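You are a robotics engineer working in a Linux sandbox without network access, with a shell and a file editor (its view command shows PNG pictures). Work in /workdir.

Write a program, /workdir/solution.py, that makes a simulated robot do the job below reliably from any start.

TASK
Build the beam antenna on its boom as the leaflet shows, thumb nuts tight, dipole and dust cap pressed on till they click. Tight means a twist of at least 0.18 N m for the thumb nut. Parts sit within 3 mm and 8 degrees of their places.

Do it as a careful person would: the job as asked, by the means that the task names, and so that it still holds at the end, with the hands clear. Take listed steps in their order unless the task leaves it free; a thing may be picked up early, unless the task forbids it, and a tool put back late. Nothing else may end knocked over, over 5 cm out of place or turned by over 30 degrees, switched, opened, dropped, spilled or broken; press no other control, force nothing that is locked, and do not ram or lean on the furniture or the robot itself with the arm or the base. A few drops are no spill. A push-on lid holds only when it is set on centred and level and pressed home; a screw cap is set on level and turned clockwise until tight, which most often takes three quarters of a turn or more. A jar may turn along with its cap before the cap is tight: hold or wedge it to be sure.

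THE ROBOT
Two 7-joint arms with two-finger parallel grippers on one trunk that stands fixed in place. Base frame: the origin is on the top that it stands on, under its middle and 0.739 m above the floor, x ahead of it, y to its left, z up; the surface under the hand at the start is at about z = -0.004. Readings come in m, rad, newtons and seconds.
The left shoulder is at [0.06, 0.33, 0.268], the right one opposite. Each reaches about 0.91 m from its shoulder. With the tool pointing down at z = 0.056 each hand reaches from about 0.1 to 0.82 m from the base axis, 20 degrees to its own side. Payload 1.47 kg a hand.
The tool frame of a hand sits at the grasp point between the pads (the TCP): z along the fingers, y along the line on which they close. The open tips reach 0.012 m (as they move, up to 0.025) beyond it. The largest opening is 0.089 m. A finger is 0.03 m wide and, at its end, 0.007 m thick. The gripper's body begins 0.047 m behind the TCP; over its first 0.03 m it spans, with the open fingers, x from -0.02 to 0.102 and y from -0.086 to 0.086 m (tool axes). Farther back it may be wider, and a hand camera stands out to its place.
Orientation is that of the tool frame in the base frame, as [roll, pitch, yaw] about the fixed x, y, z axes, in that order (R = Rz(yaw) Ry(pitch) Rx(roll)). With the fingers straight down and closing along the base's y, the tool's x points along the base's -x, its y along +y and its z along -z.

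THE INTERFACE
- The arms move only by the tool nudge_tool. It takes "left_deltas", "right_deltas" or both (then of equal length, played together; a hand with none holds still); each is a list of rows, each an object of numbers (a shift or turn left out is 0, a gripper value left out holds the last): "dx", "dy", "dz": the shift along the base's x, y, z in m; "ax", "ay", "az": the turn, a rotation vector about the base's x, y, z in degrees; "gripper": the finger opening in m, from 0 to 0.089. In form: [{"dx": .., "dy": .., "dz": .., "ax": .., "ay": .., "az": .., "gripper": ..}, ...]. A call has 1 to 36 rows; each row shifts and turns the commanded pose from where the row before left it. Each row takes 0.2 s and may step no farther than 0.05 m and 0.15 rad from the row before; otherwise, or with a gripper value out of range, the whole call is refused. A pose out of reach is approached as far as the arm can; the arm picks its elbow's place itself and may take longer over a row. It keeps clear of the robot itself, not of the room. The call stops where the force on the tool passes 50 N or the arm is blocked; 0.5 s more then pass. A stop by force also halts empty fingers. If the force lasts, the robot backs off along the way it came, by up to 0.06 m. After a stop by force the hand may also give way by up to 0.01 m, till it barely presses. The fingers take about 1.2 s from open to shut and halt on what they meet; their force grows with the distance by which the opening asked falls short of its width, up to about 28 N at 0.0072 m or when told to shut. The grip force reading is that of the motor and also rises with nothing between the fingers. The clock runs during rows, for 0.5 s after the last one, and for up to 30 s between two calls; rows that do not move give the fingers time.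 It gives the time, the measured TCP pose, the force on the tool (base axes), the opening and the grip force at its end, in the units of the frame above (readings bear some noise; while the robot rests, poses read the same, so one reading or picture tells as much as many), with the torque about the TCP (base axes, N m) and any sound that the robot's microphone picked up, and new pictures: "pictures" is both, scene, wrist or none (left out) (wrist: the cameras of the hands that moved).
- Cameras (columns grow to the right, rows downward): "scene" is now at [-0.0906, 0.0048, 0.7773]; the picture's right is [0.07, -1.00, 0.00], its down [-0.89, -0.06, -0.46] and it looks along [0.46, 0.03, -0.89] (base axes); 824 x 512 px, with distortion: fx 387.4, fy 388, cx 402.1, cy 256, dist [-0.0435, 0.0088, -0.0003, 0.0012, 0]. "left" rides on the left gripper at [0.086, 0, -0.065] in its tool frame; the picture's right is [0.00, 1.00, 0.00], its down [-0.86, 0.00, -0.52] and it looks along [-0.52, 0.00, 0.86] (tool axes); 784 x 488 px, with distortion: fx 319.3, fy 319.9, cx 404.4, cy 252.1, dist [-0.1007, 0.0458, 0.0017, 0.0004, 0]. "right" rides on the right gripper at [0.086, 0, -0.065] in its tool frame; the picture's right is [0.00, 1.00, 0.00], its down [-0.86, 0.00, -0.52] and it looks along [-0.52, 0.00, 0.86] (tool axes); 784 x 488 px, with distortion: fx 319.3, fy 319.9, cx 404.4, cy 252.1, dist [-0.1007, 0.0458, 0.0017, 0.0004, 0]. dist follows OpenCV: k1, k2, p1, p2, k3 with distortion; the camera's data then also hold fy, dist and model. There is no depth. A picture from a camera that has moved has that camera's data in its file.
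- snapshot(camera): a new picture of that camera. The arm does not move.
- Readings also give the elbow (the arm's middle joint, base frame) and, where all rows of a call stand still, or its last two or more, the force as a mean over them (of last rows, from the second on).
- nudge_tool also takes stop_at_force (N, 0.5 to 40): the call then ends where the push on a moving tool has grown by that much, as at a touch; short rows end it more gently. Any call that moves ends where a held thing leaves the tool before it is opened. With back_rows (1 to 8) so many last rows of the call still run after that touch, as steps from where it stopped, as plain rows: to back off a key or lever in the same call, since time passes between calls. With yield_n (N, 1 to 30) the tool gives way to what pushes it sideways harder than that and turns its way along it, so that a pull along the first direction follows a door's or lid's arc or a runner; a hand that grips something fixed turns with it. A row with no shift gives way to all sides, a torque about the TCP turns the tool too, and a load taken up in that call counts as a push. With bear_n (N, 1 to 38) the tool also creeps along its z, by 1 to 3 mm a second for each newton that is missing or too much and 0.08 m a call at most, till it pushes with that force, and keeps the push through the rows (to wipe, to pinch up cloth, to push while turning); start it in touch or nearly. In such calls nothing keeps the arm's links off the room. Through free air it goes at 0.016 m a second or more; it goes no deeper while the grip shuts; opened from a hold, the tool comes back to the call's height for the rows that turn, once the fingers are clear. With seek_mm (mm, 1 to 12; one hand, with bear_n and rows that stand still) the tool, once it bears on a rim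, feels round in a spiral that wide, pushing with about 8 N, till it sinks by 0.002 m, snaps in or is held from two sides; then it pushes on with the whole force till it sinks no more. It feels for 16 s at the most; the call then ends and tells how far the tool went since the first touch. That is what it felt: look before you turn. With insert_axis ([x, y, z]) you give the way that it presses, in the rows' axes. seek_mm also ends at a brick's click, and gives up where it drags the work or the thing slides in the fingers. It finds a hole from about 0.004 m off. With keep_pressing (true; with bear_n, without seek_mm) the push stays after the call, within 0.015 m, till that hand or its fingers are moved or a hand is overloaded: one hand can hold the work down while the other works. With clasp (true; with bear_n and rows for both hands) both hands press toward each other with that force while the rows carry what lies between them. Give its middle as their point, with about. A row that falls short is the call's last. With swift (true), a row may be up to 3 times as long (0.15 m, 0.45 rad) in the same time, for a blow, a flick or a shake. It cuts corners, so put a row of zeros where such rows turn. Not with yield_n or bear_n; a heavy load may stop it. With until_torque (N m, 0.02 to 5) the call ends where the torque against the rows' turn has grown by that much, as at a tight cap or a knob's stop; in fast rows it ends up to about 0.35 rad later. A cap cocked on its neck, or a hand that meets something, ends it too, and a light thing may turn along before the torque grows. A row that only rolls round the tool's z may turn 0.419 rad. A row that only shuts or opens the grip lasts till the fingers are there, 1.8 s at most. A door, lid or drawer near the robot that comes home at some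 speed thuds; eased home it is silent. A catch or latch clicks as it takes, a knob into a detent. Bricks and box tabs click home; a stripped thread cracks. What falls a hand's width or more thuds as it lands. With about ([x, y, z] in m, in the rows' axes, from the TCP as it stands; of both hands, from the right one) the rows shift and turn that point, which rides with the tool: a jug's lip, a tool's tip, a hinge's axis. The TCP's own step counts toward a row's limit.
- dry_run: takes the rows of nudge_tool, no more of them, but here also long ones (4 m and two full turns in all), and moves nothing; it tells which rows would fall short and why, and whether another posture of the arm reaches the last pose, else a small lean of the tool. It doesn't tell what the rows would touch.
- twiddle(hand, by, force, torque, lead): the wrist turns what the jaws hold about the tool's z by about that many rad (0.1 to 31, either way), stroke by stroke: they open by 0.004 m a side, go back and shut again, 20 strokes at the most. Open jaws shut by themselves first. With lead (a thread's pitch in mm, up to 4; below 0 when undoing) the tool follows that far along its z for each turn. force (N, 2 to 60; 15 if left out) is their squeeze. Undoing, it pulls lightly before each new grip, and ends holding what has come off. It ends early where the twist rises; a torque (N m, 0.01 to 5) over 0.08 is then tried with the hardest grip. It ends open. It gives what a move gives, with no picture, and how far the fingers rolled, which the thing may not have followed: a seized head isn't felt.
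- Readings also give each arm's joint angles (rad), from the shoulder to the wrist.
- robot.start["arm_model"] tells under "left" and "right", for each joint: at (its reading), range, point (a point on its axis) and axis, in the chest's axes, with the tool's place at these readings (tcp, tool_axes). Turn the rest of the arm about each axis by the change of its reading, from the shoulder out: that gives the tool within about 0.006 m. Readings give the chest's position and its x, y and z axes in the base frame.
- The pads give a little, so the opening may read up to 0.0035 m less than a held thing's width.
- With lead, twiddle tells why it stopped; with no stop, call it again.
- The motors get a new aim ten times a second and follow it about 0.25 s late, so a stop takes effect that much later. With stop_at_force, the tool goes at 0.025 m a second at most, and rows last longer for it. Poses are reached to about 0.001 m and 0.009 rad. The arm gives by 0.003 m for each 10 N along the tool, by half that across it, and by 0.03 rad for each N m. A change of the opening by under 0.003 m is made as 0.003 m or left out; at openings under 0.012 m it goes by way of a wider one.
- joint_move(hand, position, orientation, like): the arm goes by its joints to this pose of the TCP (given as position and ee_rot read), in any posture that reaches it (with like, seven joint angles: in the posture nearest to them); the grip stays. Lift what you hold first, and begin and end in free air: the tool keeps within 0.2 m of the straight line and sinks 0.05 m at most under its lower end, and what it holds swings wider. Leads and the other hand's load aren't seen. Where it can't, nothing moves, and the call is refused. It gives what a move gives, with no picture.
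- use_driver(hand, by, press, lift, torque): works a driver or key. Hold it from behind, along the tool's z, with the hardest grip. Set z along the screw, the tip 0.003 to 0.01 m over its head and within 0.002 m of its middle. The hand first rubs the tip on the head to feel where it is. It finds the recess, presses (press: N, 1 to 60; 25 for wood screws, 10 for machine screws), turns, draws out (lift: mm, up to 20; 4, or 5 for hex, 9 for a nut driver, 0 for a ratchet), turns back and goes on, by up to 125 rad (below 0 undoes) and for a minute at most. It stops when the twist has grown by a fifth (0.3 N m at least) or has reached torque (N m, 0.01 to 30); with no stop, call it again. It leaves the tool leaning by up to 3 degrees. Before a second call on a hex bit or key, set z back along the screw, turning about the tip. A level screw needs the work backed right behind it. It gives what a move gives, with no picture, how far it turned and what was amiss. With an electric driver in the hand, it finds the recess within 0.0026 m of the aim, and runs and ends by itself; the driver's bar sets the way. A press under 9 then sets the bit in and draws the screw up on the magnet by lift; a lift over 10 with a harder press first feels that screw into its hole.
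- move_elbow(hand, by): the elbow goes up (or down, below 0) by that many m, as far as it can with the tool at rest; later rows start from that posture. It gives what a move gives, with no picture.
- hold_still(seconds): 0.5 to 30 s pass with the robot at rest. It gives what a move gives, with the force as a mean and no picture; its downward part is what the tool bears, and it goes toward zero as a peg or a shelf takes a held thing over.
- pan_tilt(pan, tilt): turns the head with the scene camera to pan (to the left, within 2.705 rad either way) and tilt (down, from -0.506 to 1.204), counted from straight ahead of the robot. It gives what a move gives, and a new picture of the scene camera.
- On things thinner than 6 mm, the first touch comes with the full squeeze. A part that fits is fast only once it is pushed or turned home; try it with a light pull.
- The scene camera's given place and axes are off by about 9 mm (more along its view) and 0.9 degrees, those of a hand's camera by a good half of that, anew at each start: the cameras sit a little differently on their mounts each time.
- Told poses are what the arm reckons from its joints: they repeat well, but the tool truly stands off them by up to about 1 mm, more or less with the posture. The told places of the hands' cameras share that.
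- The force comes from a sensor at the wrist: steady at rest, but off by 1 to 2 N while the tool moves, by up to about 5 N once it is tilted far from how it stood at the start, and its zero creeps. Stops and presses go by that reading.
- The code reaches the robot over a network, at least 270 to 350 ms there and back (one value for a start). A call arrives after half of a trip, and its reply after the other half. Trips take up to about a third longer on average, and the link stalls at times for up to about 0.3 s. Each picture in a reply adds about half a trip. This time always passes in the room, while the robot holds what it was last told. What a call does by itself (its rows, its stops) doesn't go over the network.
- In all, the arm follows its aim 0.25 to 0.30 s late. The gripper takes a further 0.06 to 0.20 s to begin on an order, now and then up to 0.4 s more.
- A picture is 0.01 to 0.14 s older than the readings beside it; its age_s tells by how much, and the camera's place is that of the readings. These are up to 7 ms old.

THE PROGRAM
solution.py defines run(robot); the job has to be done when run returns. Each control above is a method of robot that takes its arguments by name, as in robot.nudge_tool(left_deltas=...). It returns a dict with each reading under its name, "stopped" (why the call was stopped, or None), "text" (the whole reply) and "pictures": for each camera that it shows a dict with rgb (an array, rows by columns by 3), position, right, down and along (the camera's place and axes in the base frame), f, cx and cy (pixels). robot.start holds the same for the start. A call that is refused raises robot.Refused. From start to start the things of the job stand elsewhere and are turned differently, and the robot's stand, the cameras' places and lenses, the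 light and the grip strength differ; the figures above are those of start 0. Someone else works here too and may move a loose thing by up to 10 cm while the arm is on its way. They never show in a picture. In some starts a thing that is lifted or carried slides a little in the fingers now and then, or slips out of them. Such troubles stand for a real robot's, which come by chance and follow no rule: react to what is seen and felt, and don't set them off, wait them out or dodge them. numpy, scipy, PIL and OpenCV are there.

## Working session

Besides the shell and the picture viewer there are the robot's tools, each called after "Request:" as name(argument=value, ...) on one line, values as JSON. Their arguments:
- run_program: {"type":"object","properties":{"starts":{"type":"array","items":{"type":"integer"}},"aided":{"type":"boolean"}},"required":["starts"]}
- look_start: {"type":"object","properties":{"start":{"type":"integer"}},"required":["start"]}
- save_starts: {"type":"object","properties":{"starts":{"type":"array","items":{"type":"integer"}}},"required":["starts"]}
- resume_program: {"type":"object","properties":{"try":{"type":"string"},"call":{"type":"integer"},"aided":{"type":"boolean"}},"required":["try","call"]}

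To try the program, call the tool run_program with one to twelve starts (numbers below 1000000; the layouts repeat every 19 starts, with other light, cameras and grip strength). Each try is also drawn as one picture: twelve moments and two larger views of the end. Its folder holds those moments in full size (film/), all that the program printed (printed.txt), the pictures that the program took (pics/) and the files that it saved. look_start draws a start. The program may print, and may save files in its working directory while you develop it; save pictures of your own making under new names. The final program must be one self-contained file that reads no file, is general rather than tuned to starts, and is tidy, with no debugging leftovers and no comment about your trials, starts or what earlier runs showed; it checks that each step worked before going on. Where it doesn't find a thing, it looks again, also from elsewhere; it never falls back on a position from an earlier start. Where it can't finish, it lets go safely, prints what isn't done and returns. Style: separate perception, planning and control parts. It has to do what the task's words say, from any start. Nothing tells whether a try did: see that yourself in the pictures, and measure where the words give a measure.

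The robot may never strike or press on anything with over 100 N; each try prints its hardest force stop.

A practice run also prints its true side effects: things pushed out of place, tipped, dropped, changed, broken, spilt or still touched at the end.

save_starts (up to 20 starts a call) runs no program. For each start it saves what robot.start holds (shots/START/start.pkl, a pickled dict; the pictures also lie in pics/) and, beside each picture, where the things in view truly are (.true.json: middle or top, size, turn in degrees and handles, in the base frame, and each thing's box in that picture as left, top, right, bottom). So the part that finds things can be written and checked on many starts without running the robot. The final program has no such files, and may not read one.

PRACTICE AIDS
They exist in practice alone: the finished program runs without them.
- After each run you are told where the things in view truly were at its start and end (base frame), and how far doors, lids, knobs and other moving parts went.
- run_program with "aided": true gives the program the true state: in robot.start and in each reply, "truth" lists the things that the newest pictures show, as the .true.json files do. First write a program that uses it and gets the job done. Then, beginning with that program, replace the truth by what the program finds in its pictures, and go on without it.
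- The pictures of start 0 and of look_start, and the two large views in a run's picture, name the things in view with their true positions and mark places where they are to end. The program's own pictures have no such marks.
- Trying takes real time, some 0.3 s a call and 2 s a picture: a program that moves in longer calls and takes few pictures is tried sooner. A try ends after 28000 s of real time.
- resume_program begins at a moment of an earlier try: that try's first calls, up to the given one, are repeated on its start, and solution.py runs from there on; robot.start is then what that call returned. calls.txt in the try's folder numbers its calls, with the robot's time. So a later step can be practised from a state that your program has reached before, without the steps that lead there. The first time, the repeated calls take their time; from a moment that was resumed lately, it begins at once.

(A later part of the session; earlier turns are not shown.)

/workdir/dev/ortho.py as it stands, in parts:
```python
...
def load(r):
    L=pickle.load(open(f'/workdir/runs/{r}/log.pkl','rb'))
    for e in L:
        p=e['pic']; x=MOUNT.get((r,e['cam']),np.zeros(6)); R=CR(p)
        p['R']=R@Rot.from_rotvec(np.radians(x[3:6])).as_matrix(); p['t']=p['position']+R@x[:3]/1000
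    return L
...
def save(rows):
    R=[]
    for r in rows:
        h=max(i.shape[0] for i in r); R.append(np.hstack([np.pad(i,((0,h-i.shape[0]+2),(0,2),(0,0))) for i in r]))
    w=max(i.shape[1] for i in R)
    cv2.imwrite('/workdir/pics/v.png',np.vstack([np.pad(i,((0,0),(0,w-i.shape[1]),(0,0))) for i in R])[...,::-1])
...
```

View /workdir/pics/v.png

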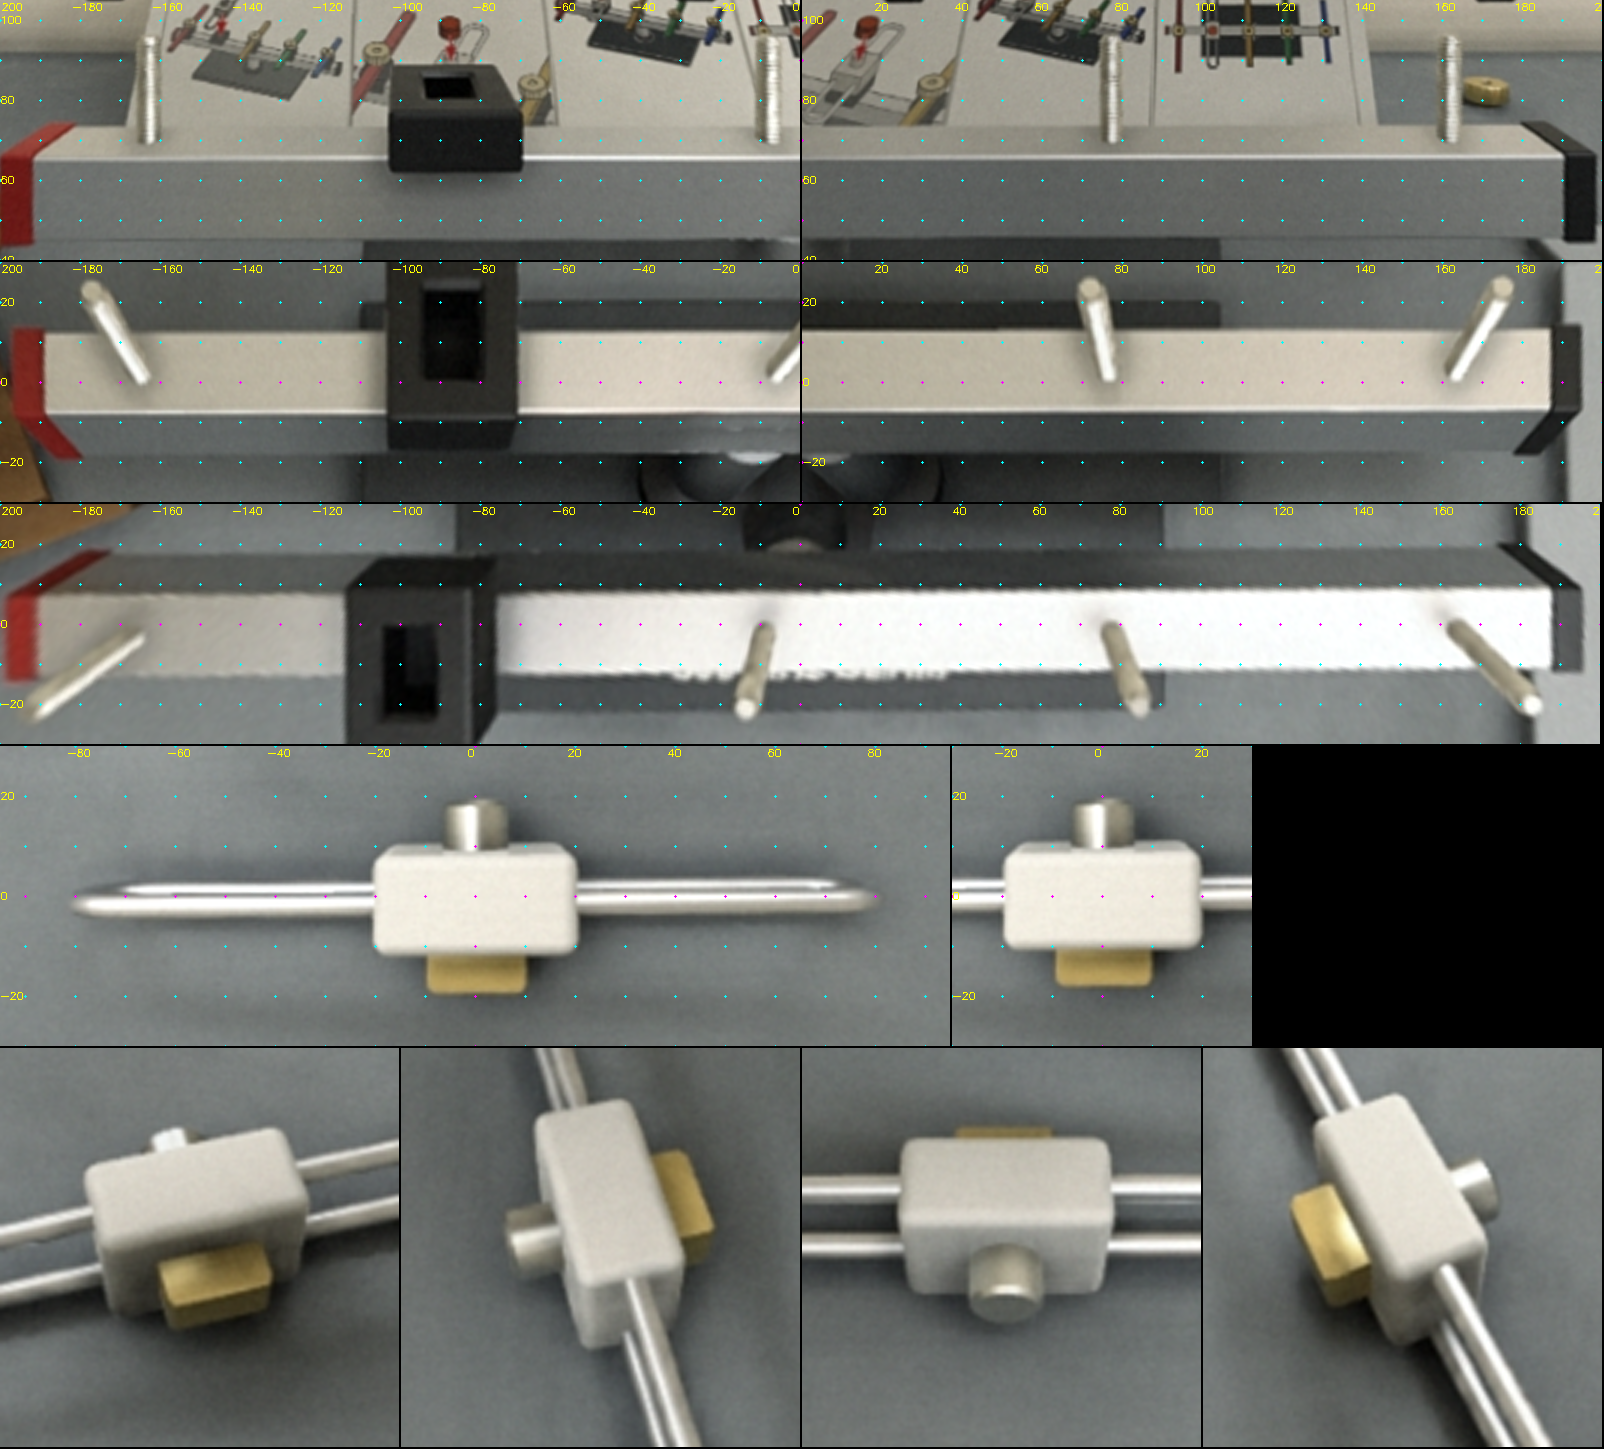

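```bash
mkdir -p /workdir/src; cd /workdir; cat > src/a_head.py <<'EOF'
"""Builds the beam antenna: saddles, elements, thumb nuts, dipole and dust cap.

Parts of this file: geometry, shapes, perception, planning, control, the job.
Lengths are in metres, angles in radians, and poses are 4 x 4 matrices.
"""
import itertools

import cv2
import numpy as np
from scipy.spatial import ConvexHull
from scipy.spatial.transform import Rotation

# ======================================================================
# Geometry
# ======================================================================

MM = 0.001
DEG = np.pi / 180
X, Y, Z = np.eye(3)


def unit(v):
    v = np.asarray(v, float)
    return v / np.maximum(np.linalg.norm(v, axis=-1, keepdims=True), 1e-12)


def length(v):
    return np.linalg.norm(v, axis=-1)


def turn(vector):
    """Rotation matrix of a rotation vector."""
    return Rotation.from_rotvec(vector).as_matrix()


def turn_vector(matrix):
    return Rotation.from_matrix(matrix).as_rotvec()


def angle_between(a, b):
    return np.arccos(np.clip((unit(a) * unit(b)).sum(-1), -1, 1))


def align(a, b):
    """The shortest rotation that takes direction a to direction b."""
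    axis = np.cross(a, b)
    if length(axis) < 1e-9:
        axis = np.cross(a, [0.6, 0.48, 0.64])
    return turn(unit(axis) * angle_between(a, b))


def pose(place=(0, 0, 0), axes=np.eye(3)):
    matrix = np.eye(4)
    matrix[:3, :3], matrix[:3, 3] = axes, place
    return matrix


def inverse(p):
    return pose(-p[:3, :3].T @ p[:3, 3], p[:3, :3].T)


def apply(p, points):
    return np.asarray(points) @ p[:3, :3].T + p[:3, 3]


def shifted(p, by):
    return pose(p[:3, 3] + by, p[:3, :3])


def stepped(p, step):
    """The pose after a shift and a turn, both given in its own axes."""
    return p @ pose(step[:3], turn(step[3:]))


def step_between(a, b):
    d = inverse(a) @ b
    return np.r_[d[:3, 3], turn_vector(d[:3, :3])]


def heading(v):
    return np.arctan2(v[1], v[0])


def bearing(angle):
    return np.array([np.cos(angle), np.sin(angle), 0.0])


def wrap(angle):
    return (angle + np.pi) % (2 * np.pi) - np.pi
EOF
cat > src/b_shapes.py <<'EOF'


# ======================================================================
# Shapes: what the things look like (measures in mm)
# ======================================================================

# Weights of red, green and blue that are higher on a material than around it.
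TINTS = {
    "black": (-0.33, -0.34, -0.33),
    "white": (0.33, 0.34, 0.33),
    "brass": (0.55, 0.45, -1.0),
    "orange": (0.9, -0.5, -0.4),
    "red": (0.8, -1.1, 0.3),
    "gold": (0.3, 0.7, -1.0),
    "green": (-1.0, 1.1, -0.1),
    "blue": (-0.9, -0.1, 1.0),
}


def block(x, y, z, rounding=0.0):
    """Corners of a block with the given ranges, its edges rounded."""
    corners = np.array(list(itertools.product(x, y, z)), float)
    if not rounding:
        return corners
    out = np.sign(corners - corners.mean(0))
    cuts = 0.586 * rounding * (1 - np.eye(3))
    return (corners[:, None] - out[:, None] * cuts).reshape(-1, 3)


def rod(a, b, radius, sides=24):
    """Corners of a round bar from a to b."""
    angles = np.arange(sides) * 2 * np.pi / sides
    ring = np.c_[np.cos(angles), np.sin(angles), 0 * angles] @ align(Z, np.subtract(b, a)).T
    return np.r_[a + radius * ring, b + radius * ring]


class Shape:
    """Convex pieces, each of one material, with points sampled along their edges.

    A piece without a material hides others but gives no edges. A hole is
    (middle, outward axis, radius) and shows as a dark disc.
    """

    def __init__(self, pieces, holes=(), spacing=1.5):
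        self.pieces = [np.asarray(corners, float) * MM for corners, _ in pieces]
        self.materials = [material for _, material in pieces]
        self.corners = np.concatenate(self.pieces)
        self.radius = length(self.corners).max()
        hulls = [ConvexHull(p) for p in self.pieces]
        planes = [np.unique(h.equations.round(7), axis=0) for h in hulls]
        self.planes = np.concatenate(planes)
        self.first_plane = np.cumsum([0] + [len(p) for p in planes[:-1]])
        rows = []
        for hull, material in zip(hulls, self.materials):
            if material:
                rows += self._edge_rows(hull, TINTS[material], spacing * MM)
        rows = np.array(rows)
        outside = rows[:, :3] + 0.2 * MM * unit(rows[:, 6:9] + rows[:, 9:12])
        rows = list(rows[self.distance(outside) > 0])
        for middle, axis, radius in holes:
            for spoke in rod(np.zeros(3), axis, 1.0, 16)[:16]:
                rows.append(np.r_[(middle + radius * spoke) * MM, np.cross(axis, spoke),
                                  axis, spoke, TINTS["black"], 1])
        rows = np.array(rows)
        self.points, self.along, self.face_a, self.face_b, self.tint = np.split(rows[:, :15], 5, 1)
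        self.on_hole = rows[:, 15] > 0
        tints = np.array([TINTS.get(m, (0, 0, 0)) for m in self.materials])
        self.alike = (self.tint[:, None] == tints).all(2)

    @staticmethod
    def _edge_rows(hull, tint, spacing):
        rows = []
        for i, neighbours in enumerate(hull.neighbors):
            for k, j in enumerate(neighbours):
                face_a, face_b = hull.equations[[i, j], :3]
                if j > i and face_a @ face_b < 0.9999:
                    a, b = hull.points[np.delete(hull.simplices[i], k)]
                    count = round(length(b - a) / spacing)
                    rows += [np.r_[a + (b - a) * (n + 0.5) / count, unit(b - a), face_a, face_b, tint, 0]
                             for n in range(count)]
        return rows

    def distance(self, points):
        """About how far points lie outside the shape."""
        heights = points @ self.planes[:, :3].T + self.planes[:, 3]
        return np.maximum.reduceat(heights, self.first_plane, 1).min(1)

    def crossings(self, eye, points):
        """Where the lines from eye (0) through points (1) enter each piece; inf for a miss."""
        height = self.planes[:, :3] @ eye + self.planes[:, 3]
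        slope = (points - eye) @ self.planes[:, :3].T
        at = -height / np.where(np.abs(slope) < 1e-12, 1e-12, slope)
        enter = np.maximum.reduceat(np.where(slope < 0, at, 0), self.first_plane, 1)
        leave = np.minimum.reduceat(np.where(slope < 0, np.inf, at), self.first_plane, 1)
        return np.where(enter < leave, enter, np.inf)

    def outline(self, eye):
        """Numbers of the edge points on the outline seen from eye, and their outward directions."""
        sight = unit(eye - self.points)
        facing_a, facing_b = (self.face_a * sight).sum(1), (self.face_b * sight).sum(1)
        index = np.flatnonzero(np.where(self.on_hole, facing_a > 0.3, facing_a * facing_b < 0))
        out = unit(np.cross(self.along[index], sight[index]))
        hole = self.on_hole[index]
        away = self.face_b[index] + ~hole[:, None] * self.face_a[index]
        out *= np.sign((out * away).sum(1))[:, None]
        beside = self.points[index] + 0.5 * MM * np.where(hole[:, None], self.face_a[index], out)
        at = self.crossings(eye, beside)
        hidden = (at < 1).any(1)
        blends = (np.isfinite(at) & self.alike[index]).any(1) & ~hole
        return index[~hidden & ~blends], out[~hidden & ~blends]
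EOF
cat > src/c_view.py <<'EOF'


# ======================================================================
# Perception
# ======================================================================

class View:
    """A picture and its camera. mount is how the camera truly sits, from where it is told to be."""

    def __init__(self, picture, mount=np.eye(4)):
        self.rgb = cv2.GaussianBlur(np.asarray(picture["rgb"], np.float32), (0, 0), 0.7)
        axes = np.stack([picture["right"], picture["down"], picture["along"]], 1)
        self.told = pose(picture["position"], turn(turn_vector(axes)))
        self.pose = self.told @ mount
        self.focal = np.array([picture["f"], picture.get("fy", picture["f"])])
        self.centre = np.array([picture["cx"], picture["cy"]])
        self.dist = np.asarray(picture.get("dist", np.zeros(5)), float)
        self.blocked = np.zeros(self.rgb.shape[:2], np.uint8)

    @property
    def eye(self):
        return self.pose[:3, 3]

    def _distort(self, xy):
        k1, k2, p1, p2, k3 = self.dist
        x, y = xy[..., 0], xy[..., 1]
        r2 = np.minimum(x * x + y * y, 3.0)
        gain = 1 + r2 * (k1 + r2 * (k2 + r2 * k3))
        return np.stack([x * gain + 2 * p1 * x * y + p2 * (r2 + 2 * x * x),
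                         y * gain + 2 * p2 * x * y + p1 * (r2 + 2 * y * y)], -1)

    def project(self, points):
        seen = (np.asarray(points) - self.eye) @ self.pose[:3, :3]
        xy = np.clip(seen[..., :2] / np.maximum(seen[..., 2:], 0.005), -8, 8)
        return self._distort(xy) * self.focal + self.centre

    def ray(self, pixels):
        goal = (np.asarray(pixels, float) - self.centre) / self.focal
        xy = goal.copy()
        for _ in range(12):
            xy += 0.8 * (goal - self._distort(xy))
        return unit(np.concatenate([xy, np.ones_like(xy[..., :1])], -1)) @ self.pose[:3, :3].T

    def on_level(self, pixels, height):
        """Where the pixels' rays reach that height."""
        ray = self.ray(pixels)
        return self.eye + ray * (height - self.eye[2]) / np.minimum(ray[..., 2:], -1e-3)

    def shows(self, pixels, margin=3):
        """Which pixels lie in the picture and are not covered."""
        size = np.array(self.blocked.shape[::-1])
        inside = ((pixels >= margin) & (pixels < size - 1 - margin)).all(-1)
        at = np.clip(np.round(pixels), 0, size - 1).astype(int)
        return inside & (self.blocked[at[..., 1], at[..., 0]] == 0)

    def sample(self, pixels, image=None):
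        pixels = np.asarray(pixels, np.float32)
        return cv2.remap(self.rgb if image is None else image, pixels[..., 0], pixels[..., 1],
                         cv2.INTER_LINEAR, borderMode=cv2.BORDER_REPLICATE)

    def silhouette(self, pieces, place, grow=0):
        """Mask of the pixels that convex pieces cover."""
        mask = np.zeros_like(self.blocked)
        for piece in pieces:
            rim = cv2.convexHull(np.round(16 * self.project(apply(place, piece))).astype(np.int32))
            cv2.fillConvexPoly(mask, rim, 1, shift=4)
            if grow:
                cv2.polylines(mask, [rim], True, 1, 2 * grow, shift=4)
        return mask


class Edges:
    """A shape's outline in one view, and how far from it the picture has matching edges."""

    def __init__(self, view, shape, place, reach):
        index, out = shape.outline(apply(inverse(place), view.eye))
        points = apply(place, shape.points[index])
        pixels = view.project(points)
        keep = view.shows(pixels)
        index, out, self.points, self.pixels = index[keep], out[keep], points[keep], pixels[keep]
        self.on_hole = shape.on_hole[index]
        slopes = np.stack([view.project(self.points + 1e-4 * d) - self.pixels for d in (X, Y, Z)], 2) / 1e-4
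        along = np.einsum("nij,nj->ni", slopes, shape.along[index] @ place[:3, :3].T)
        away = np.einsum("nij,nj->ni", slopes, out @ place[:3, :3].T)
        self.normal = unit(along[:, ::-1] * [1, -1])
        self.normal *= np.sign((self.normal * away).sum(1))[:, None]
        self.slope = np.einsum("ni,nij->nj", self.normal, slopes)
        self.miss, self.strength = np.zeros((2, len(index)))
        if len(index):
            self._search(view, shape.tint[index], reach)

    def _search(self, view, tint, reach):
        offsets = np.arange(-2 * reach - 2, 2 * reach + 3) / 2
        colours = view.sample(self.pixels[:, None] + offsets[:, None] * self.normal[:, None])
        profile = np.einsum("nsc,nc->ns", colours, tint)
        fall, offsets = profile[:, :-2] - profile[:, 2:], offsets[1:-1]
        peaks = (fall[:, 1:-1] >= fall[:, :-2]) & (fall[:, 1:-1] > fall[:, 2:])
        merit = peaks * np.sqrt(np.maximum(fall[:, 1:-1], 0)) / (1 + (offsets[1:-1] / reach) ** 2)
        best, rows = merit.argmax(1) + 1, np.arange(len(fall))
        before, top, after = fall[rows, best - 1], fall[rows, best], fall[rows, best + 1]
        self.miss = offsets[best] + np.clip(0.25 * (after - before) / np.maximum(2 * top - before - after, 1e-6), -0.25, 0.25)
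        self.strength = np.clip((merit.max(1) ** 2 - 2.0) / 6.0, 0, 1)

    def weights(self, reach):
        return self.strength / (1 + (self.miss / (0.3 * reach)) ** 2)

    def by_step(self, frame):
        """How the outline moves for a small step of all its points in the axes of frame."""
        axes = frame[:3, :3]
        return np.c_[self.slope @ axes, np.cross(self.points - frame[:3, 3], self.slope) @ axes]


def fit_pose(views, shape, guess, leeway, reaches=(8, 8, 5, 5, 3, 3, 2, 2)):
    """Moves a shape onto its edges in the views.

    leeway gives the expected error of guess along and about its own axes.
    Returns the pose and the share of the outline that lies on edges.
    """
    place, stiffness = guess, np.diag(1 / np.square(leeway))
    for reach in reaches:
        normal, push = stiffness.copy(), -stiffness @ step_between(guess, place)
        for view in views:
            edges = Edges(view, shape, place, reach)
            slope = edges.by_step(place)
            weighted = slope.T * edges.weights(reach) / (0.5 * reach) ** 2
            normal += weighted @ slope
            push += weighted @ edges.miss
        place = stepped(place, np.linalg.solve(normal, push))
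    return place, support(views, shape, place)


def support(views, shape, place):
    """The share of a shape's outline that the views bear out."""
    found = [Edges(view, shape, place, 3) for view in views]
    votes = np.concatenate([e.strength * np.exp(-(e.miss / 1.5) ** 2) for e in found])
    return votes.sum() / (len(votes) + 3)
EOF
cat > dev/dims.py <<'EOF'
import pickle,sys
for f in ('a_head','b_shapes','c_view'): exec(open(f'/workdir/src/{f}.py').read())
np.set_printoptions(precision=2, suppress=True, linewidth=160)
MOUNT=pickle.load(open('/workdir/dev/mounts.pkl','rb'))
def views(r,h,tag):
    x=MOUNT[r,h]; out=[]
    for e in pickle.load(open(f'/workdir/runs/{r}/log.pkl','rb')):
        if e['cam']==h and e['tag']==tag:
            v=View(e['pic'],pose(x[:3]*MM,turn(x[3:]*DEG))); v.st=e['state']; out.append(v)
    return out
def fitdims(V,make,d,place,leeway,free,name):
    for reach in (4,4,3,3,2,2,2,2):
        S=make(**d)
        place,sup=fit_pose(V,S,place,leeway,(reach,reach))
        A=[];b=[];w=[]
        S2=[make(**{**d,k:d[k]+0.05}) for k in free]
        from scipy.spatial import cKDTree
        T=[cKDTree(np.c_[s.points,0.01*(s.face_a+s.face_b)]) for s in S2]
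        T0=cKDTree(S.points)
        for v in V:
            e=Edges(v,S,place,reach); loc=apply(inverse(place),e.points)
            i0=T0.query(loc)[1]; key=np.c_[loc,0.01*(S.face_a+S.face_b)[i0]]
            cols=[np.clip(((s.points[t.query(key)[1]]-loc)*(e.slope@place[:3,:3])).sum(1)/0.05,-8,8) for s,t in zip(S2,T)]
            A.append(np.c_[e.by_step(place)*leeway,np.array(cols).T]);b.append(e.miss);w.append(e.weights(reach))
        A=np.concatenate(A);b=np.concatenate(b);w=np.concatenate(w)
        x=np.linalg.solve((A.T*w)@A+np.eye(A.shape[1]),(A.T*w)@b)
        place=stepped(place,x[:6]*leeway)
        for k,dx in zip(free,x[6:]): d[k]+=dx
    print(name,{k:round(float(d[k]),2) for k in free},place[:3,3]*1000,Rotation.from_matrix(place[:3,:3]).as_euler('xyz',degrees=True),round(sup,2))
    return place,make(**d)
def draw(v,S,place,sc=3,half=70,c=None,gamma=1):
    e=Edges(v,S,place,3)
    c=v.project(place[:3,3]) if c is None else np.array(c)
    hx,hy=(half,half) if np.isscalar(half) else half
    M=np.array([[sc,0,sc*(hx-c[0])],[0,sc,sc*(hy-c[1])]])
    im=cv2.warpAffine((255*(v.rgb/255)**gamma).astype(np.uint8),M.astype(float),(int(2*hx*sc),int(2*hy*sc)),flags=cv2.INTER_CUBIC)
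    for p,m,s in zip(e.pixels,e.miss,e.strength):
        cv2.circle(im,tuple(np.round(M@np.r_[p,1]).astype(int)),1,(0,255,0) if s>0.5 and abs(m)<1 else (255,0,0),-1)
    return im
from ortho import save
def boom(top=70,w=10,a=-186,b=185,a2=-193.5,b2=193.5,cw=10.5,s0=-103,s1=-73,sw=18,st=82,bx0=-110,bx1=110,by=60,bz=8,p0=-163,p1=-8,p2=77,p3=162,r=2.5,h=96):
    return Shape([(block((a,b),(-w,w),(top-0.3,top)),'white'),(block((a,b),(-w+.6,w-.6),(50,top-.3)),None),(block((a2,a),(-cw,cw),(49.5,top+.5)),'red'),(block((b,b2),(-cw,cw),(49.5,top+.5)),'black'),
      (block((s0,s1),(-sw,sw),(top,st),1),'black'),(block((bx0,bx1),(-by,by),(0,bz),2),'black'),(rod((0,0,bz),(0,0,50),11),None)]+[(rod((p,0,top),(p,0,h),r,12),'white') for p in (p0,p1,p2,p3)],spacing=2.5)
def saddle(hx=12,hy=15,lg=10.6,zb=-3,zt=5,top=11,gr=6.5,hr=3.5,r=1,bot=-11):
    return Shape([(block((-hx,hx),(-hy,hy),(zb,zt)),'black')]+[(block((-hx,hx),(s*lg,s*hy),(bot,zb+1),r),'black') for s in(1,-1)]+[(block((s*gr,s*hx),(-hy,hy),(zt-1,top),r),'black') for s in(1,-1)],[(zt*Z,Z,hr),(zb*Z,-Z,hr)])
def nut(r=13,top=7,bot=-7,hr=2.5): return Shape([(rod(bot*Z,top*Z,r,48),'brass')],[(top*Z,Z,hr)])
def cap(r=10.5,top=7.5,bot=-7.5): return Shape([(rod(bot*Z,top*Z,r,48),'orange')])
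def dip(hx=15,hy=20,top=9.5,bot=-10.5,px=6,py=10,pb=-19.5,cr=6.5,ct=19.5,wx=9,wz=-0.5,wr=2,end=84,rr=3):
    P=[(block((-hx,hx),(-hy,hy),(bot,top),rr),'white'),(block((-px,px),(-py,py),(pb,bot+1),1),'brass'),(rod(top*Z,ct*Z,cr),'white')]
    for s in (1,-1):
        path=[np.array([wx,s*19,wz])]+[np.array([wx*np.cos(a),s*(end-wx+wx*np.sin(a)),wz]) for a in np.linspace(0,np.pi,6)]+[np.array([-wx,s*19,wz])]
        P+=[(rod(a,b,wr,8),'white') for a,b in zip(path,path[1:])]
    return Shape(P,spacing=2)
if __name__=='__main__':
  ims=[]
  lw=np.array([5*MM]*3+[3*DEG]*3)
  for r,z0 in (('004_start9',-0.0068),('004_start28',-0.0003)):
    for h in ('right','left'):
        d=dict(top=70,w=10,a=-186,b=185,a2=-193.5,b2=193.5,cw=10.5,s0=-103,s1=-73,sw=18,st=82,bx0=-110,bx1=110,by=60,bz=8,p0=-163,p1=-8,p2=77,p3=162,r=2.5,h=96)
        V=views(r,h,'boom');p,S=fitdims(V,boom,d,pose([0.343,-0.012,z0],turn(-84*DEG*Z)),lw,[k for k in d if k not in('top','p1')],'boom')
    row0=[draw(V[k],S,p,1,(392,200),(392,244)) for k in (2,8)]
    V=views(r,'right','sad');row=[]
    for c,y in (([.385,-.336,.0187+z0],-63),([.438,-.335,.0187+z0],143)):
        d=dict(hx=12,hy=15,lg=10.6,zb=-3,zt=5,top=11,gr=6.5,hr=3.5,bot=-11)
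        p,S=fitdims(V,saddle,d,pose(c,turn(y*DEG*Z)),lw,[k for k in d if k!='top'],'sad')
    row+=[draw(V[k],S,p,3.5,45,gamma=.6) for k in (0,3)]
    V=views(r,'right','nut');d=dict(r=13,bot=-7,hr=2.5)
    p,S=fitdims(V,nut,d,pose([.372,-.493,.007+z0]),lw,list(d),'nut');row+=[draw(V[1],S,p,3.5,45)]
    V=views(r,'left','dip');d=dict(hx=15,hy=20,bot=-10.5,px=6,py=10,pb=-19.5,cr=6.5,ct=19.5,wx=9,wz=-0.5,wr=2,end=84)
    p,S=fitdims(V,dip,d,pose([.198,.104,.015+z0],turn(14*DEG*Z)@turn(-90*DEG*Y)),lw,list(d),'dip');row+=[draw(V[2],S,p,2,(160,78))]
  V=views(r,'right','finger')
  save([row0,row,[cv2.resize((255*(V[k].rgb[290:,a:a+260]/255)**0.5).astype(np.uint8),None,fx=2,fy=2) for k,a in((0,120),(0,470),(3,280))]])
EOF
cd dev; time python3 dims.py
```

```text
boom {'w': 9.84, 'a': -185.59, 'b': 186.41, 'a2': -193.63, 'b2': 193.26, 'cw': 10.52, 's0': -102.35, 's1': -73.03, 'sw': 19.52, 'st': 84.6, 'bx0': -112.6, 'bx1': 107.06, 'by': 59.72, 'bz': 14.83, 'p0': -162.63, 'p2': 77.24, 'p3': 162.23, 'r': 2.83, 'h': 95.59} [342.67 -11.39  -6.85] [ -0.02   0.1  -83.9 ] 0.79
boom {'w': 9.91, 'a': -187.21, 'b': 186.35, 'a2': -193.87, 'b2': 193.01, 'cw': 10.4, 's0': -102.46, 's1': -73.28, 'sw': 19.62, 'st': 84.26, 'bx0': -112.31, 'bx1': 106.89, 'by': 59.35, 'bz': 15.08, 'p0': -163.68, 'p2': 77.04, 'p3': 161.95, 'r': 2.64, 'h': 95.62} [343.3  -11.49  -7.09] [  0.12   0.09 -83.77] 0.81
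sad {'hx': 11.9, 'hy': 14.69, 'lg': 10.83, 'zb': -2.69, 'zt': 6.83, 'gr': 6.12, 'hr': 3.36, 'bot': -9.17} [ 385.1  -335.64   11.51] [  0.23  -1.14 -62.76] 0.73
sad {'hx': 11.8, 'hy': 14.79, 'lg': 10.55, 'zb': -2.1, 'zt': 6.83, 'gr': 6.25, 'hr': 3.28, 'bot': -8.46} [ 438.32 -334.72   11.39] [ -0.07   0.06 143.39] 0.73
nut {'r': 12.69, 'bot': -5.8, 'hr': 3.4} [ 371.73 -493.07    0.27] [0.83 0.71 0.84] 0.6
dip {'hx': 14.45, 'hy': 19.85, 'bot': -10.16, 'px': 6.04, 'py': 9.86, 'pb': -19.1, 'cr': 6.8, 'ct': 18.31, 'wx': 10.66, 'wz': -0.67, 'wr': 1.88, 'end': 82.9} [198.59 104.18   8.83] [ 142.98  -89.61 -128.54] 0.75
boom {'w': 9.8, 'a': -186.2, 'b': 186.07, 'a2': -193.39, 'b2': 193.02, 'cw': 10.54, 's0': -102.45, 's1': -73.03, 'sw': 19.57, 'st': 84.28, 'bx0': -112.33, 'bx1': 106.93, 'by': 59.58, 'bz': 14.84, 'p0': -162.62, 'p2': 76.97, 'p3': 161.99, 'r': 2.81, 'h': 95.56} [342.99 -12.18  -0.25] [  0.03  -0.01 -83.79] 0.82
boom {'w': 9.86, 'a': -187.73, 'b': 185.88, 'a2': -194.13, 'b2': 193.09, 'cw': 10.49, 's0': -102.75, 's1': -73.37, 'sw': 19.65, 'st': 84.29, 'bx0': -112.62, 'bx1': 106.93, 'by': 59.44, 'bz': 14.86, 'p0': -163.27, 'p2': 77.03, 'p3': 161.97, 'r': 2.86, 'h': 95.45} [343.23 -13.28  -1.93] [  0.1    0.01 -84.04] 0.8
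sad {'hx': 11.79, 'hy': 14.8, 'lg': 10.58, 'zb': -2.32, 'zt': 6.74, 'gr': 6.3, 'hr': 3.39, 'bot': -9.21} [ 385.22 -336.19   17.96] [  0.17  -0.74 -62.66] 0.71
sad {'hx': 11.8, 'hy': 14.84, 'lg': 9.98, 'zb': -2.15, 'zt': 6.9, 'gr': 6.01, 'hr': 3.45, 'bot': -8.48} [ 438.3  -335.16   17.84] [  0.15   0.92 143.36] 0.76
nut {'r': 12.66, 'bot': -6.18, 'hr': 3.47} [ 372.   -493.55    6.84] [-0.67  0.64 -4.34] 0.6
dip {'hx': 14.37, 'hy': 19.83, 'bot': -10.38, 'px': 5.4, 'py': 9.89, 'pb': -19.31, 'cr': 7.08, 'ct': 18.59, 'wx': 10.28, 'wz': -0.43, 'wr': 1.96, 'end': 83.01} [198.89 103.32  14.07] [ 179.34  -88.61 -165.16] 0.71
real	0m50.607s
user	1m33.020s
sys	0m0.279s
```

View /workdir/pics/v.png

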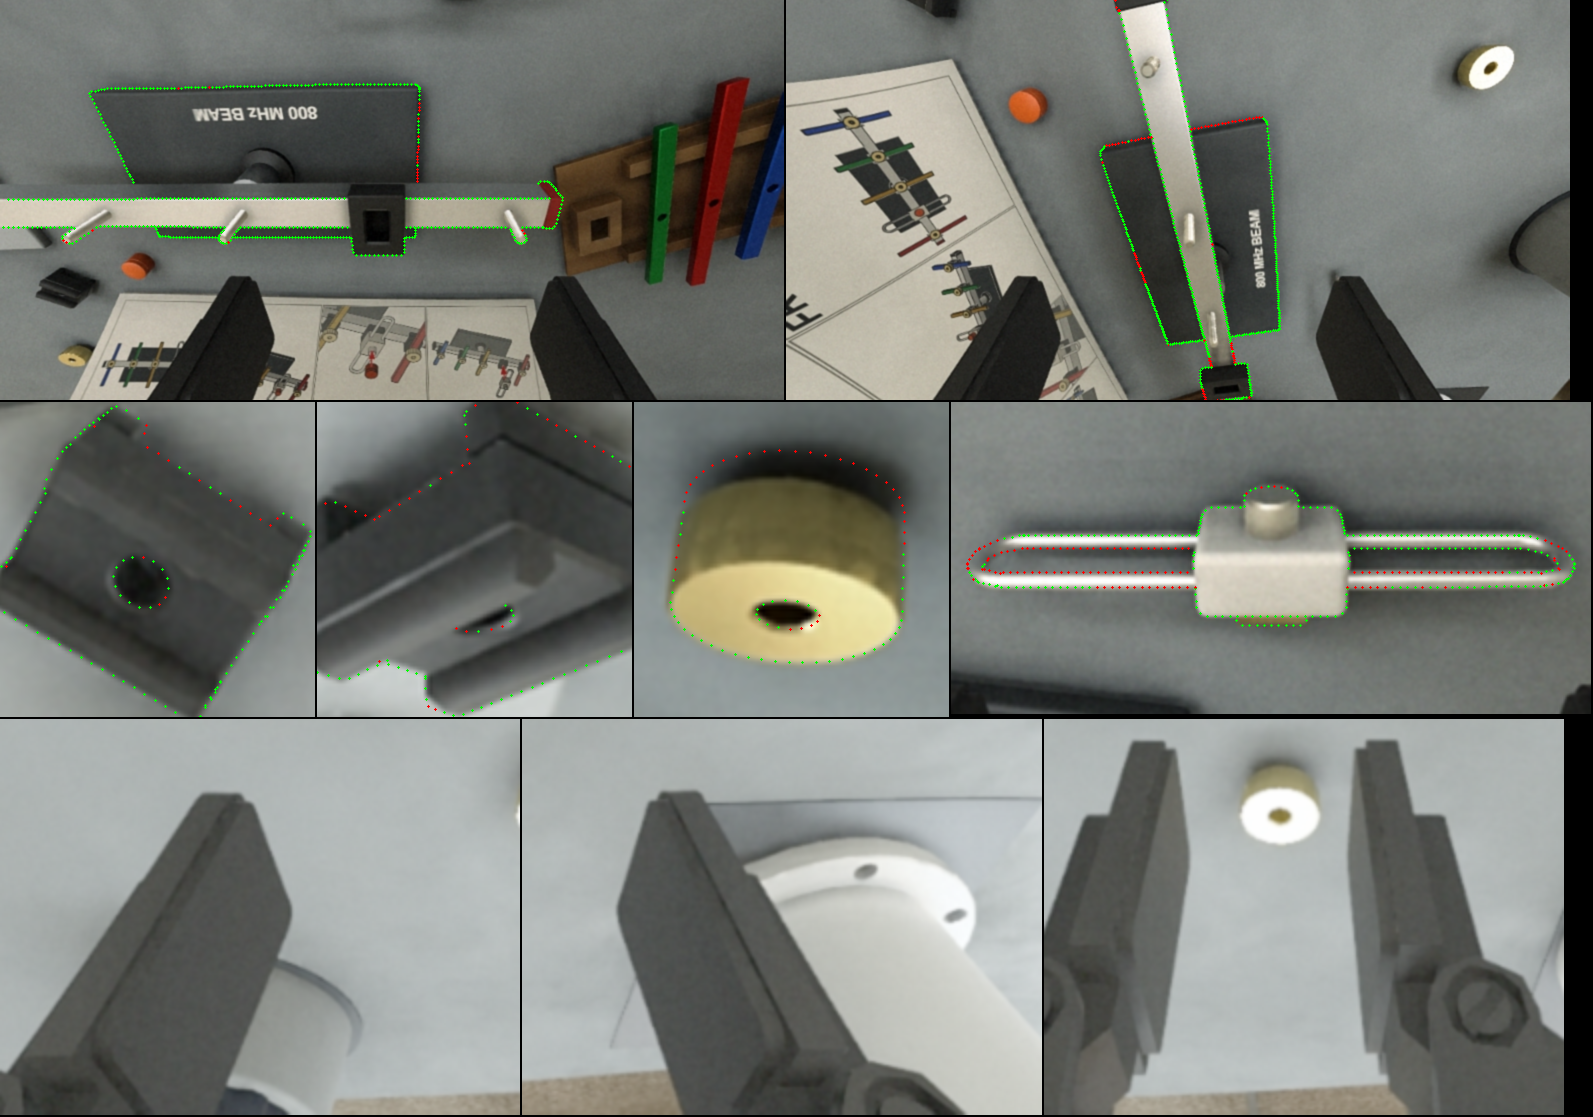

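```bash
cd /workdir/dev; export OMP_NUM_THREADS=1 OPENBLAS_NUM_THREADS=1; cat > t3.py <<'EOF'
from dims import *
def tipr(w): return 12+np.sqrt(55.0**2-(35.465-(89-w)/2)**2)-42.039
def plate(hx,y,z0,z1,r):
    a=np.linspace(0,np.pi/2,4); prof=[(s*(hx-r+r*np.cos(t)),z1-r+r*np.sin(t)) for s in(1,-1) for t in a]+[(hx,z0),(-hx,z0)]
    return np.array([(x,yy,z) for x,z in prof for yy in y])
def fing(w,px=14,pz=1,pt=1.5,fx=15,ft=7,r=3,sx=11,st=11.5,sz=20):
    t=tipr(w);P=[]
    for s in (1,-1):
        h=w/2
        P+=[(plate(px,(s*h,s*(h+pt+1)),t-42,t-pz,r),'black'),(plate(fx,(s*(h+pt),s*(h+ft)),t-44,t,r),'black'),(plate(sx,(s*(h+ft-1),s*(h+st)),t-44,t-sz,sx-1),'black'),(block((-17,17),(s*(h+2),s*(h+25)),(t-80,t-41)),None)]
    return Shape(P,spacing=1)
rows=[]
for r in ('004_start9','004_start28'):
  for h in ('right','left'):
    V=views(r,h,'finger');row=[]
    for v in V[0:5:2]:
        T=pose(v.st[h+'_position'],Rotation.from_euler('xyz',v.st[h+'_ee_rot']).as_matrix())
        v.pose=inverse(T)@v.pose
        d=dict(w=v.st[h+'_opening']*1000,px=14,pz=1,pt=1.5,fx=15,ft=7,r=3,sx=9,st=12,sz=8)
        p,_=fit_pose([v],fing(**d),np.eye(4),np.array([3*MM]*3+[0.01*DEG]*3))
        p,S=fitdims([v],fing,d,p,np.array([3*MM]*3+[0.01*DEG]*3),['px','pz','pt','ft','r','sx','st','sz'],h+' %d'%d['w'])
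        row.append(draw(v,S,p,1.3,(200,110),(400,380),gamma=.5))
  rows.append(row)
V=views('004_start9','right','sad')
rows=[rows[0],[draw(V[k],saddle(),pose([.385,-.3357,.0118],turn(-63*DEG*Z)),3,60,gamma=.5) for k in (1,2,3,5)]]
save(rows)
EOF
python3 t3.py
```

```text
right 88 {'px': 14.76, 'pz': 1.52, 'pt': 2.19, 'ft': 7.44, 'r': 2.98, 'sx': 7.86, 'st': 13.79, 'sz': 7.48} [ 0.14  0.08 -0.37] [ 0.01 -0.   -0.  ] 0.91
right 49 {'px': 14.87, 'pz': 1.84, 'pt': 2.16, 'ft': 7.14, 'r': 3.64, 'sx': 7.63, 'st': 13.81, 'sz': 8.01} [ 0.37  0.1  -0.07] [ 0.01 -0.    0.  ] 0.92
right 14 {'px': 14.88, 'pz': 1.95, 'pt': 2.17, 'ft': 6.87, 'r': 3.34, 'sx': 8.39, 'st': 13.46, 'sz': 7.91} [ 1.25  0.11 -1.22] [0.01 0.   0.  ] 0.9
left 88 {'px': 14.71, 'pz': 1.48, 'pt': 2.15, 'ft': 7.39, 'r': 2.94, 'sx': 8.15, 'st': 13.54, 'sz': 7.36} [0.49 0.23 0.12] [ 0.02 -0.   -0.02] 0.93
left 49 {'px': 14.82, 'pz': 1.74, 'pt': 2.19, 'ft': 7.16, 'r': 3.42, 'sx': 8.24, 'st': 13.6, 'sz': 8.06} [0.58 0.19 0.49] [ 0.01 -0.   -0.01] 0.92
left 14 {'px': 14.85, 'pz': 1.99, 'pt': 2.11, 'ft': 6.87, 'r': 3.61, 'sx': 8.63, 'st': 13.4, 'sz': 8.06} [ 1.56  0.15 -0.48] [ 0.01 -0.   -0.01] 0.91
right 88 {'px': 14.97, 'pz': 1.75, 'pt': 2.27, 'ft': 7.59, 'r': 3.58, 'sx': 7.18, 'st': 14.23, 'sz': 7.63} [ 0.26 -0.06  0.72] [-0.   -0.01 -0.01] 0.92
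right 50 {'px': 14.97, 'pz': 1.92, 'pt': 2.22, 'ft': 7.28, 'r': 3.62, 'sx': 7.78, 'st': 13.85, 'sz': 8.08} [ 0.15 -0.06  0.94] [ 0.    0.   -0.01] 0.92
right 14 {'px': 14.88, 'pz': 1.96, 'pt': 2.1, 'ft': 6.91, 'r': 4.02, 'sx': 7.91, 'st': 13.58, 'sz': 8.11} [ 1.53 -0.11 -0.36] [ 0.    0.   -0.01] 0.91
left 88 {'px': 14.8, 'pz': 1.71, 'pt': 2.3, 'ft': 8.04, 'r': 3.23, 'sx': 9.26, 'st': 12.66, 'sz': 6.56} [ 0.23 -0.13  1.47] [-0.03 -0.02  0.02] 0.9
left 50 {'px': 14.72, 'pz': 1.8, 'pt': 2.2, 'ft': 7.38, 'r': 2.98, 'sx': 7.73, 'st': 14.0, 'sz': 7.74} [ 0.1  -0.13  1.75] [-0.01  0.    0.02] 0.93
left 14 {'px': 14.81, 'pz': 1.83, 'pt': 2.07, 'ft': 6.97, 'r': 3.47, 'sx': 8.34, 'st': 13.53, 'sz': 7.89} [ 1.3  -0.12  0.4 ] [-0.    0.    0.01] 0.91
```

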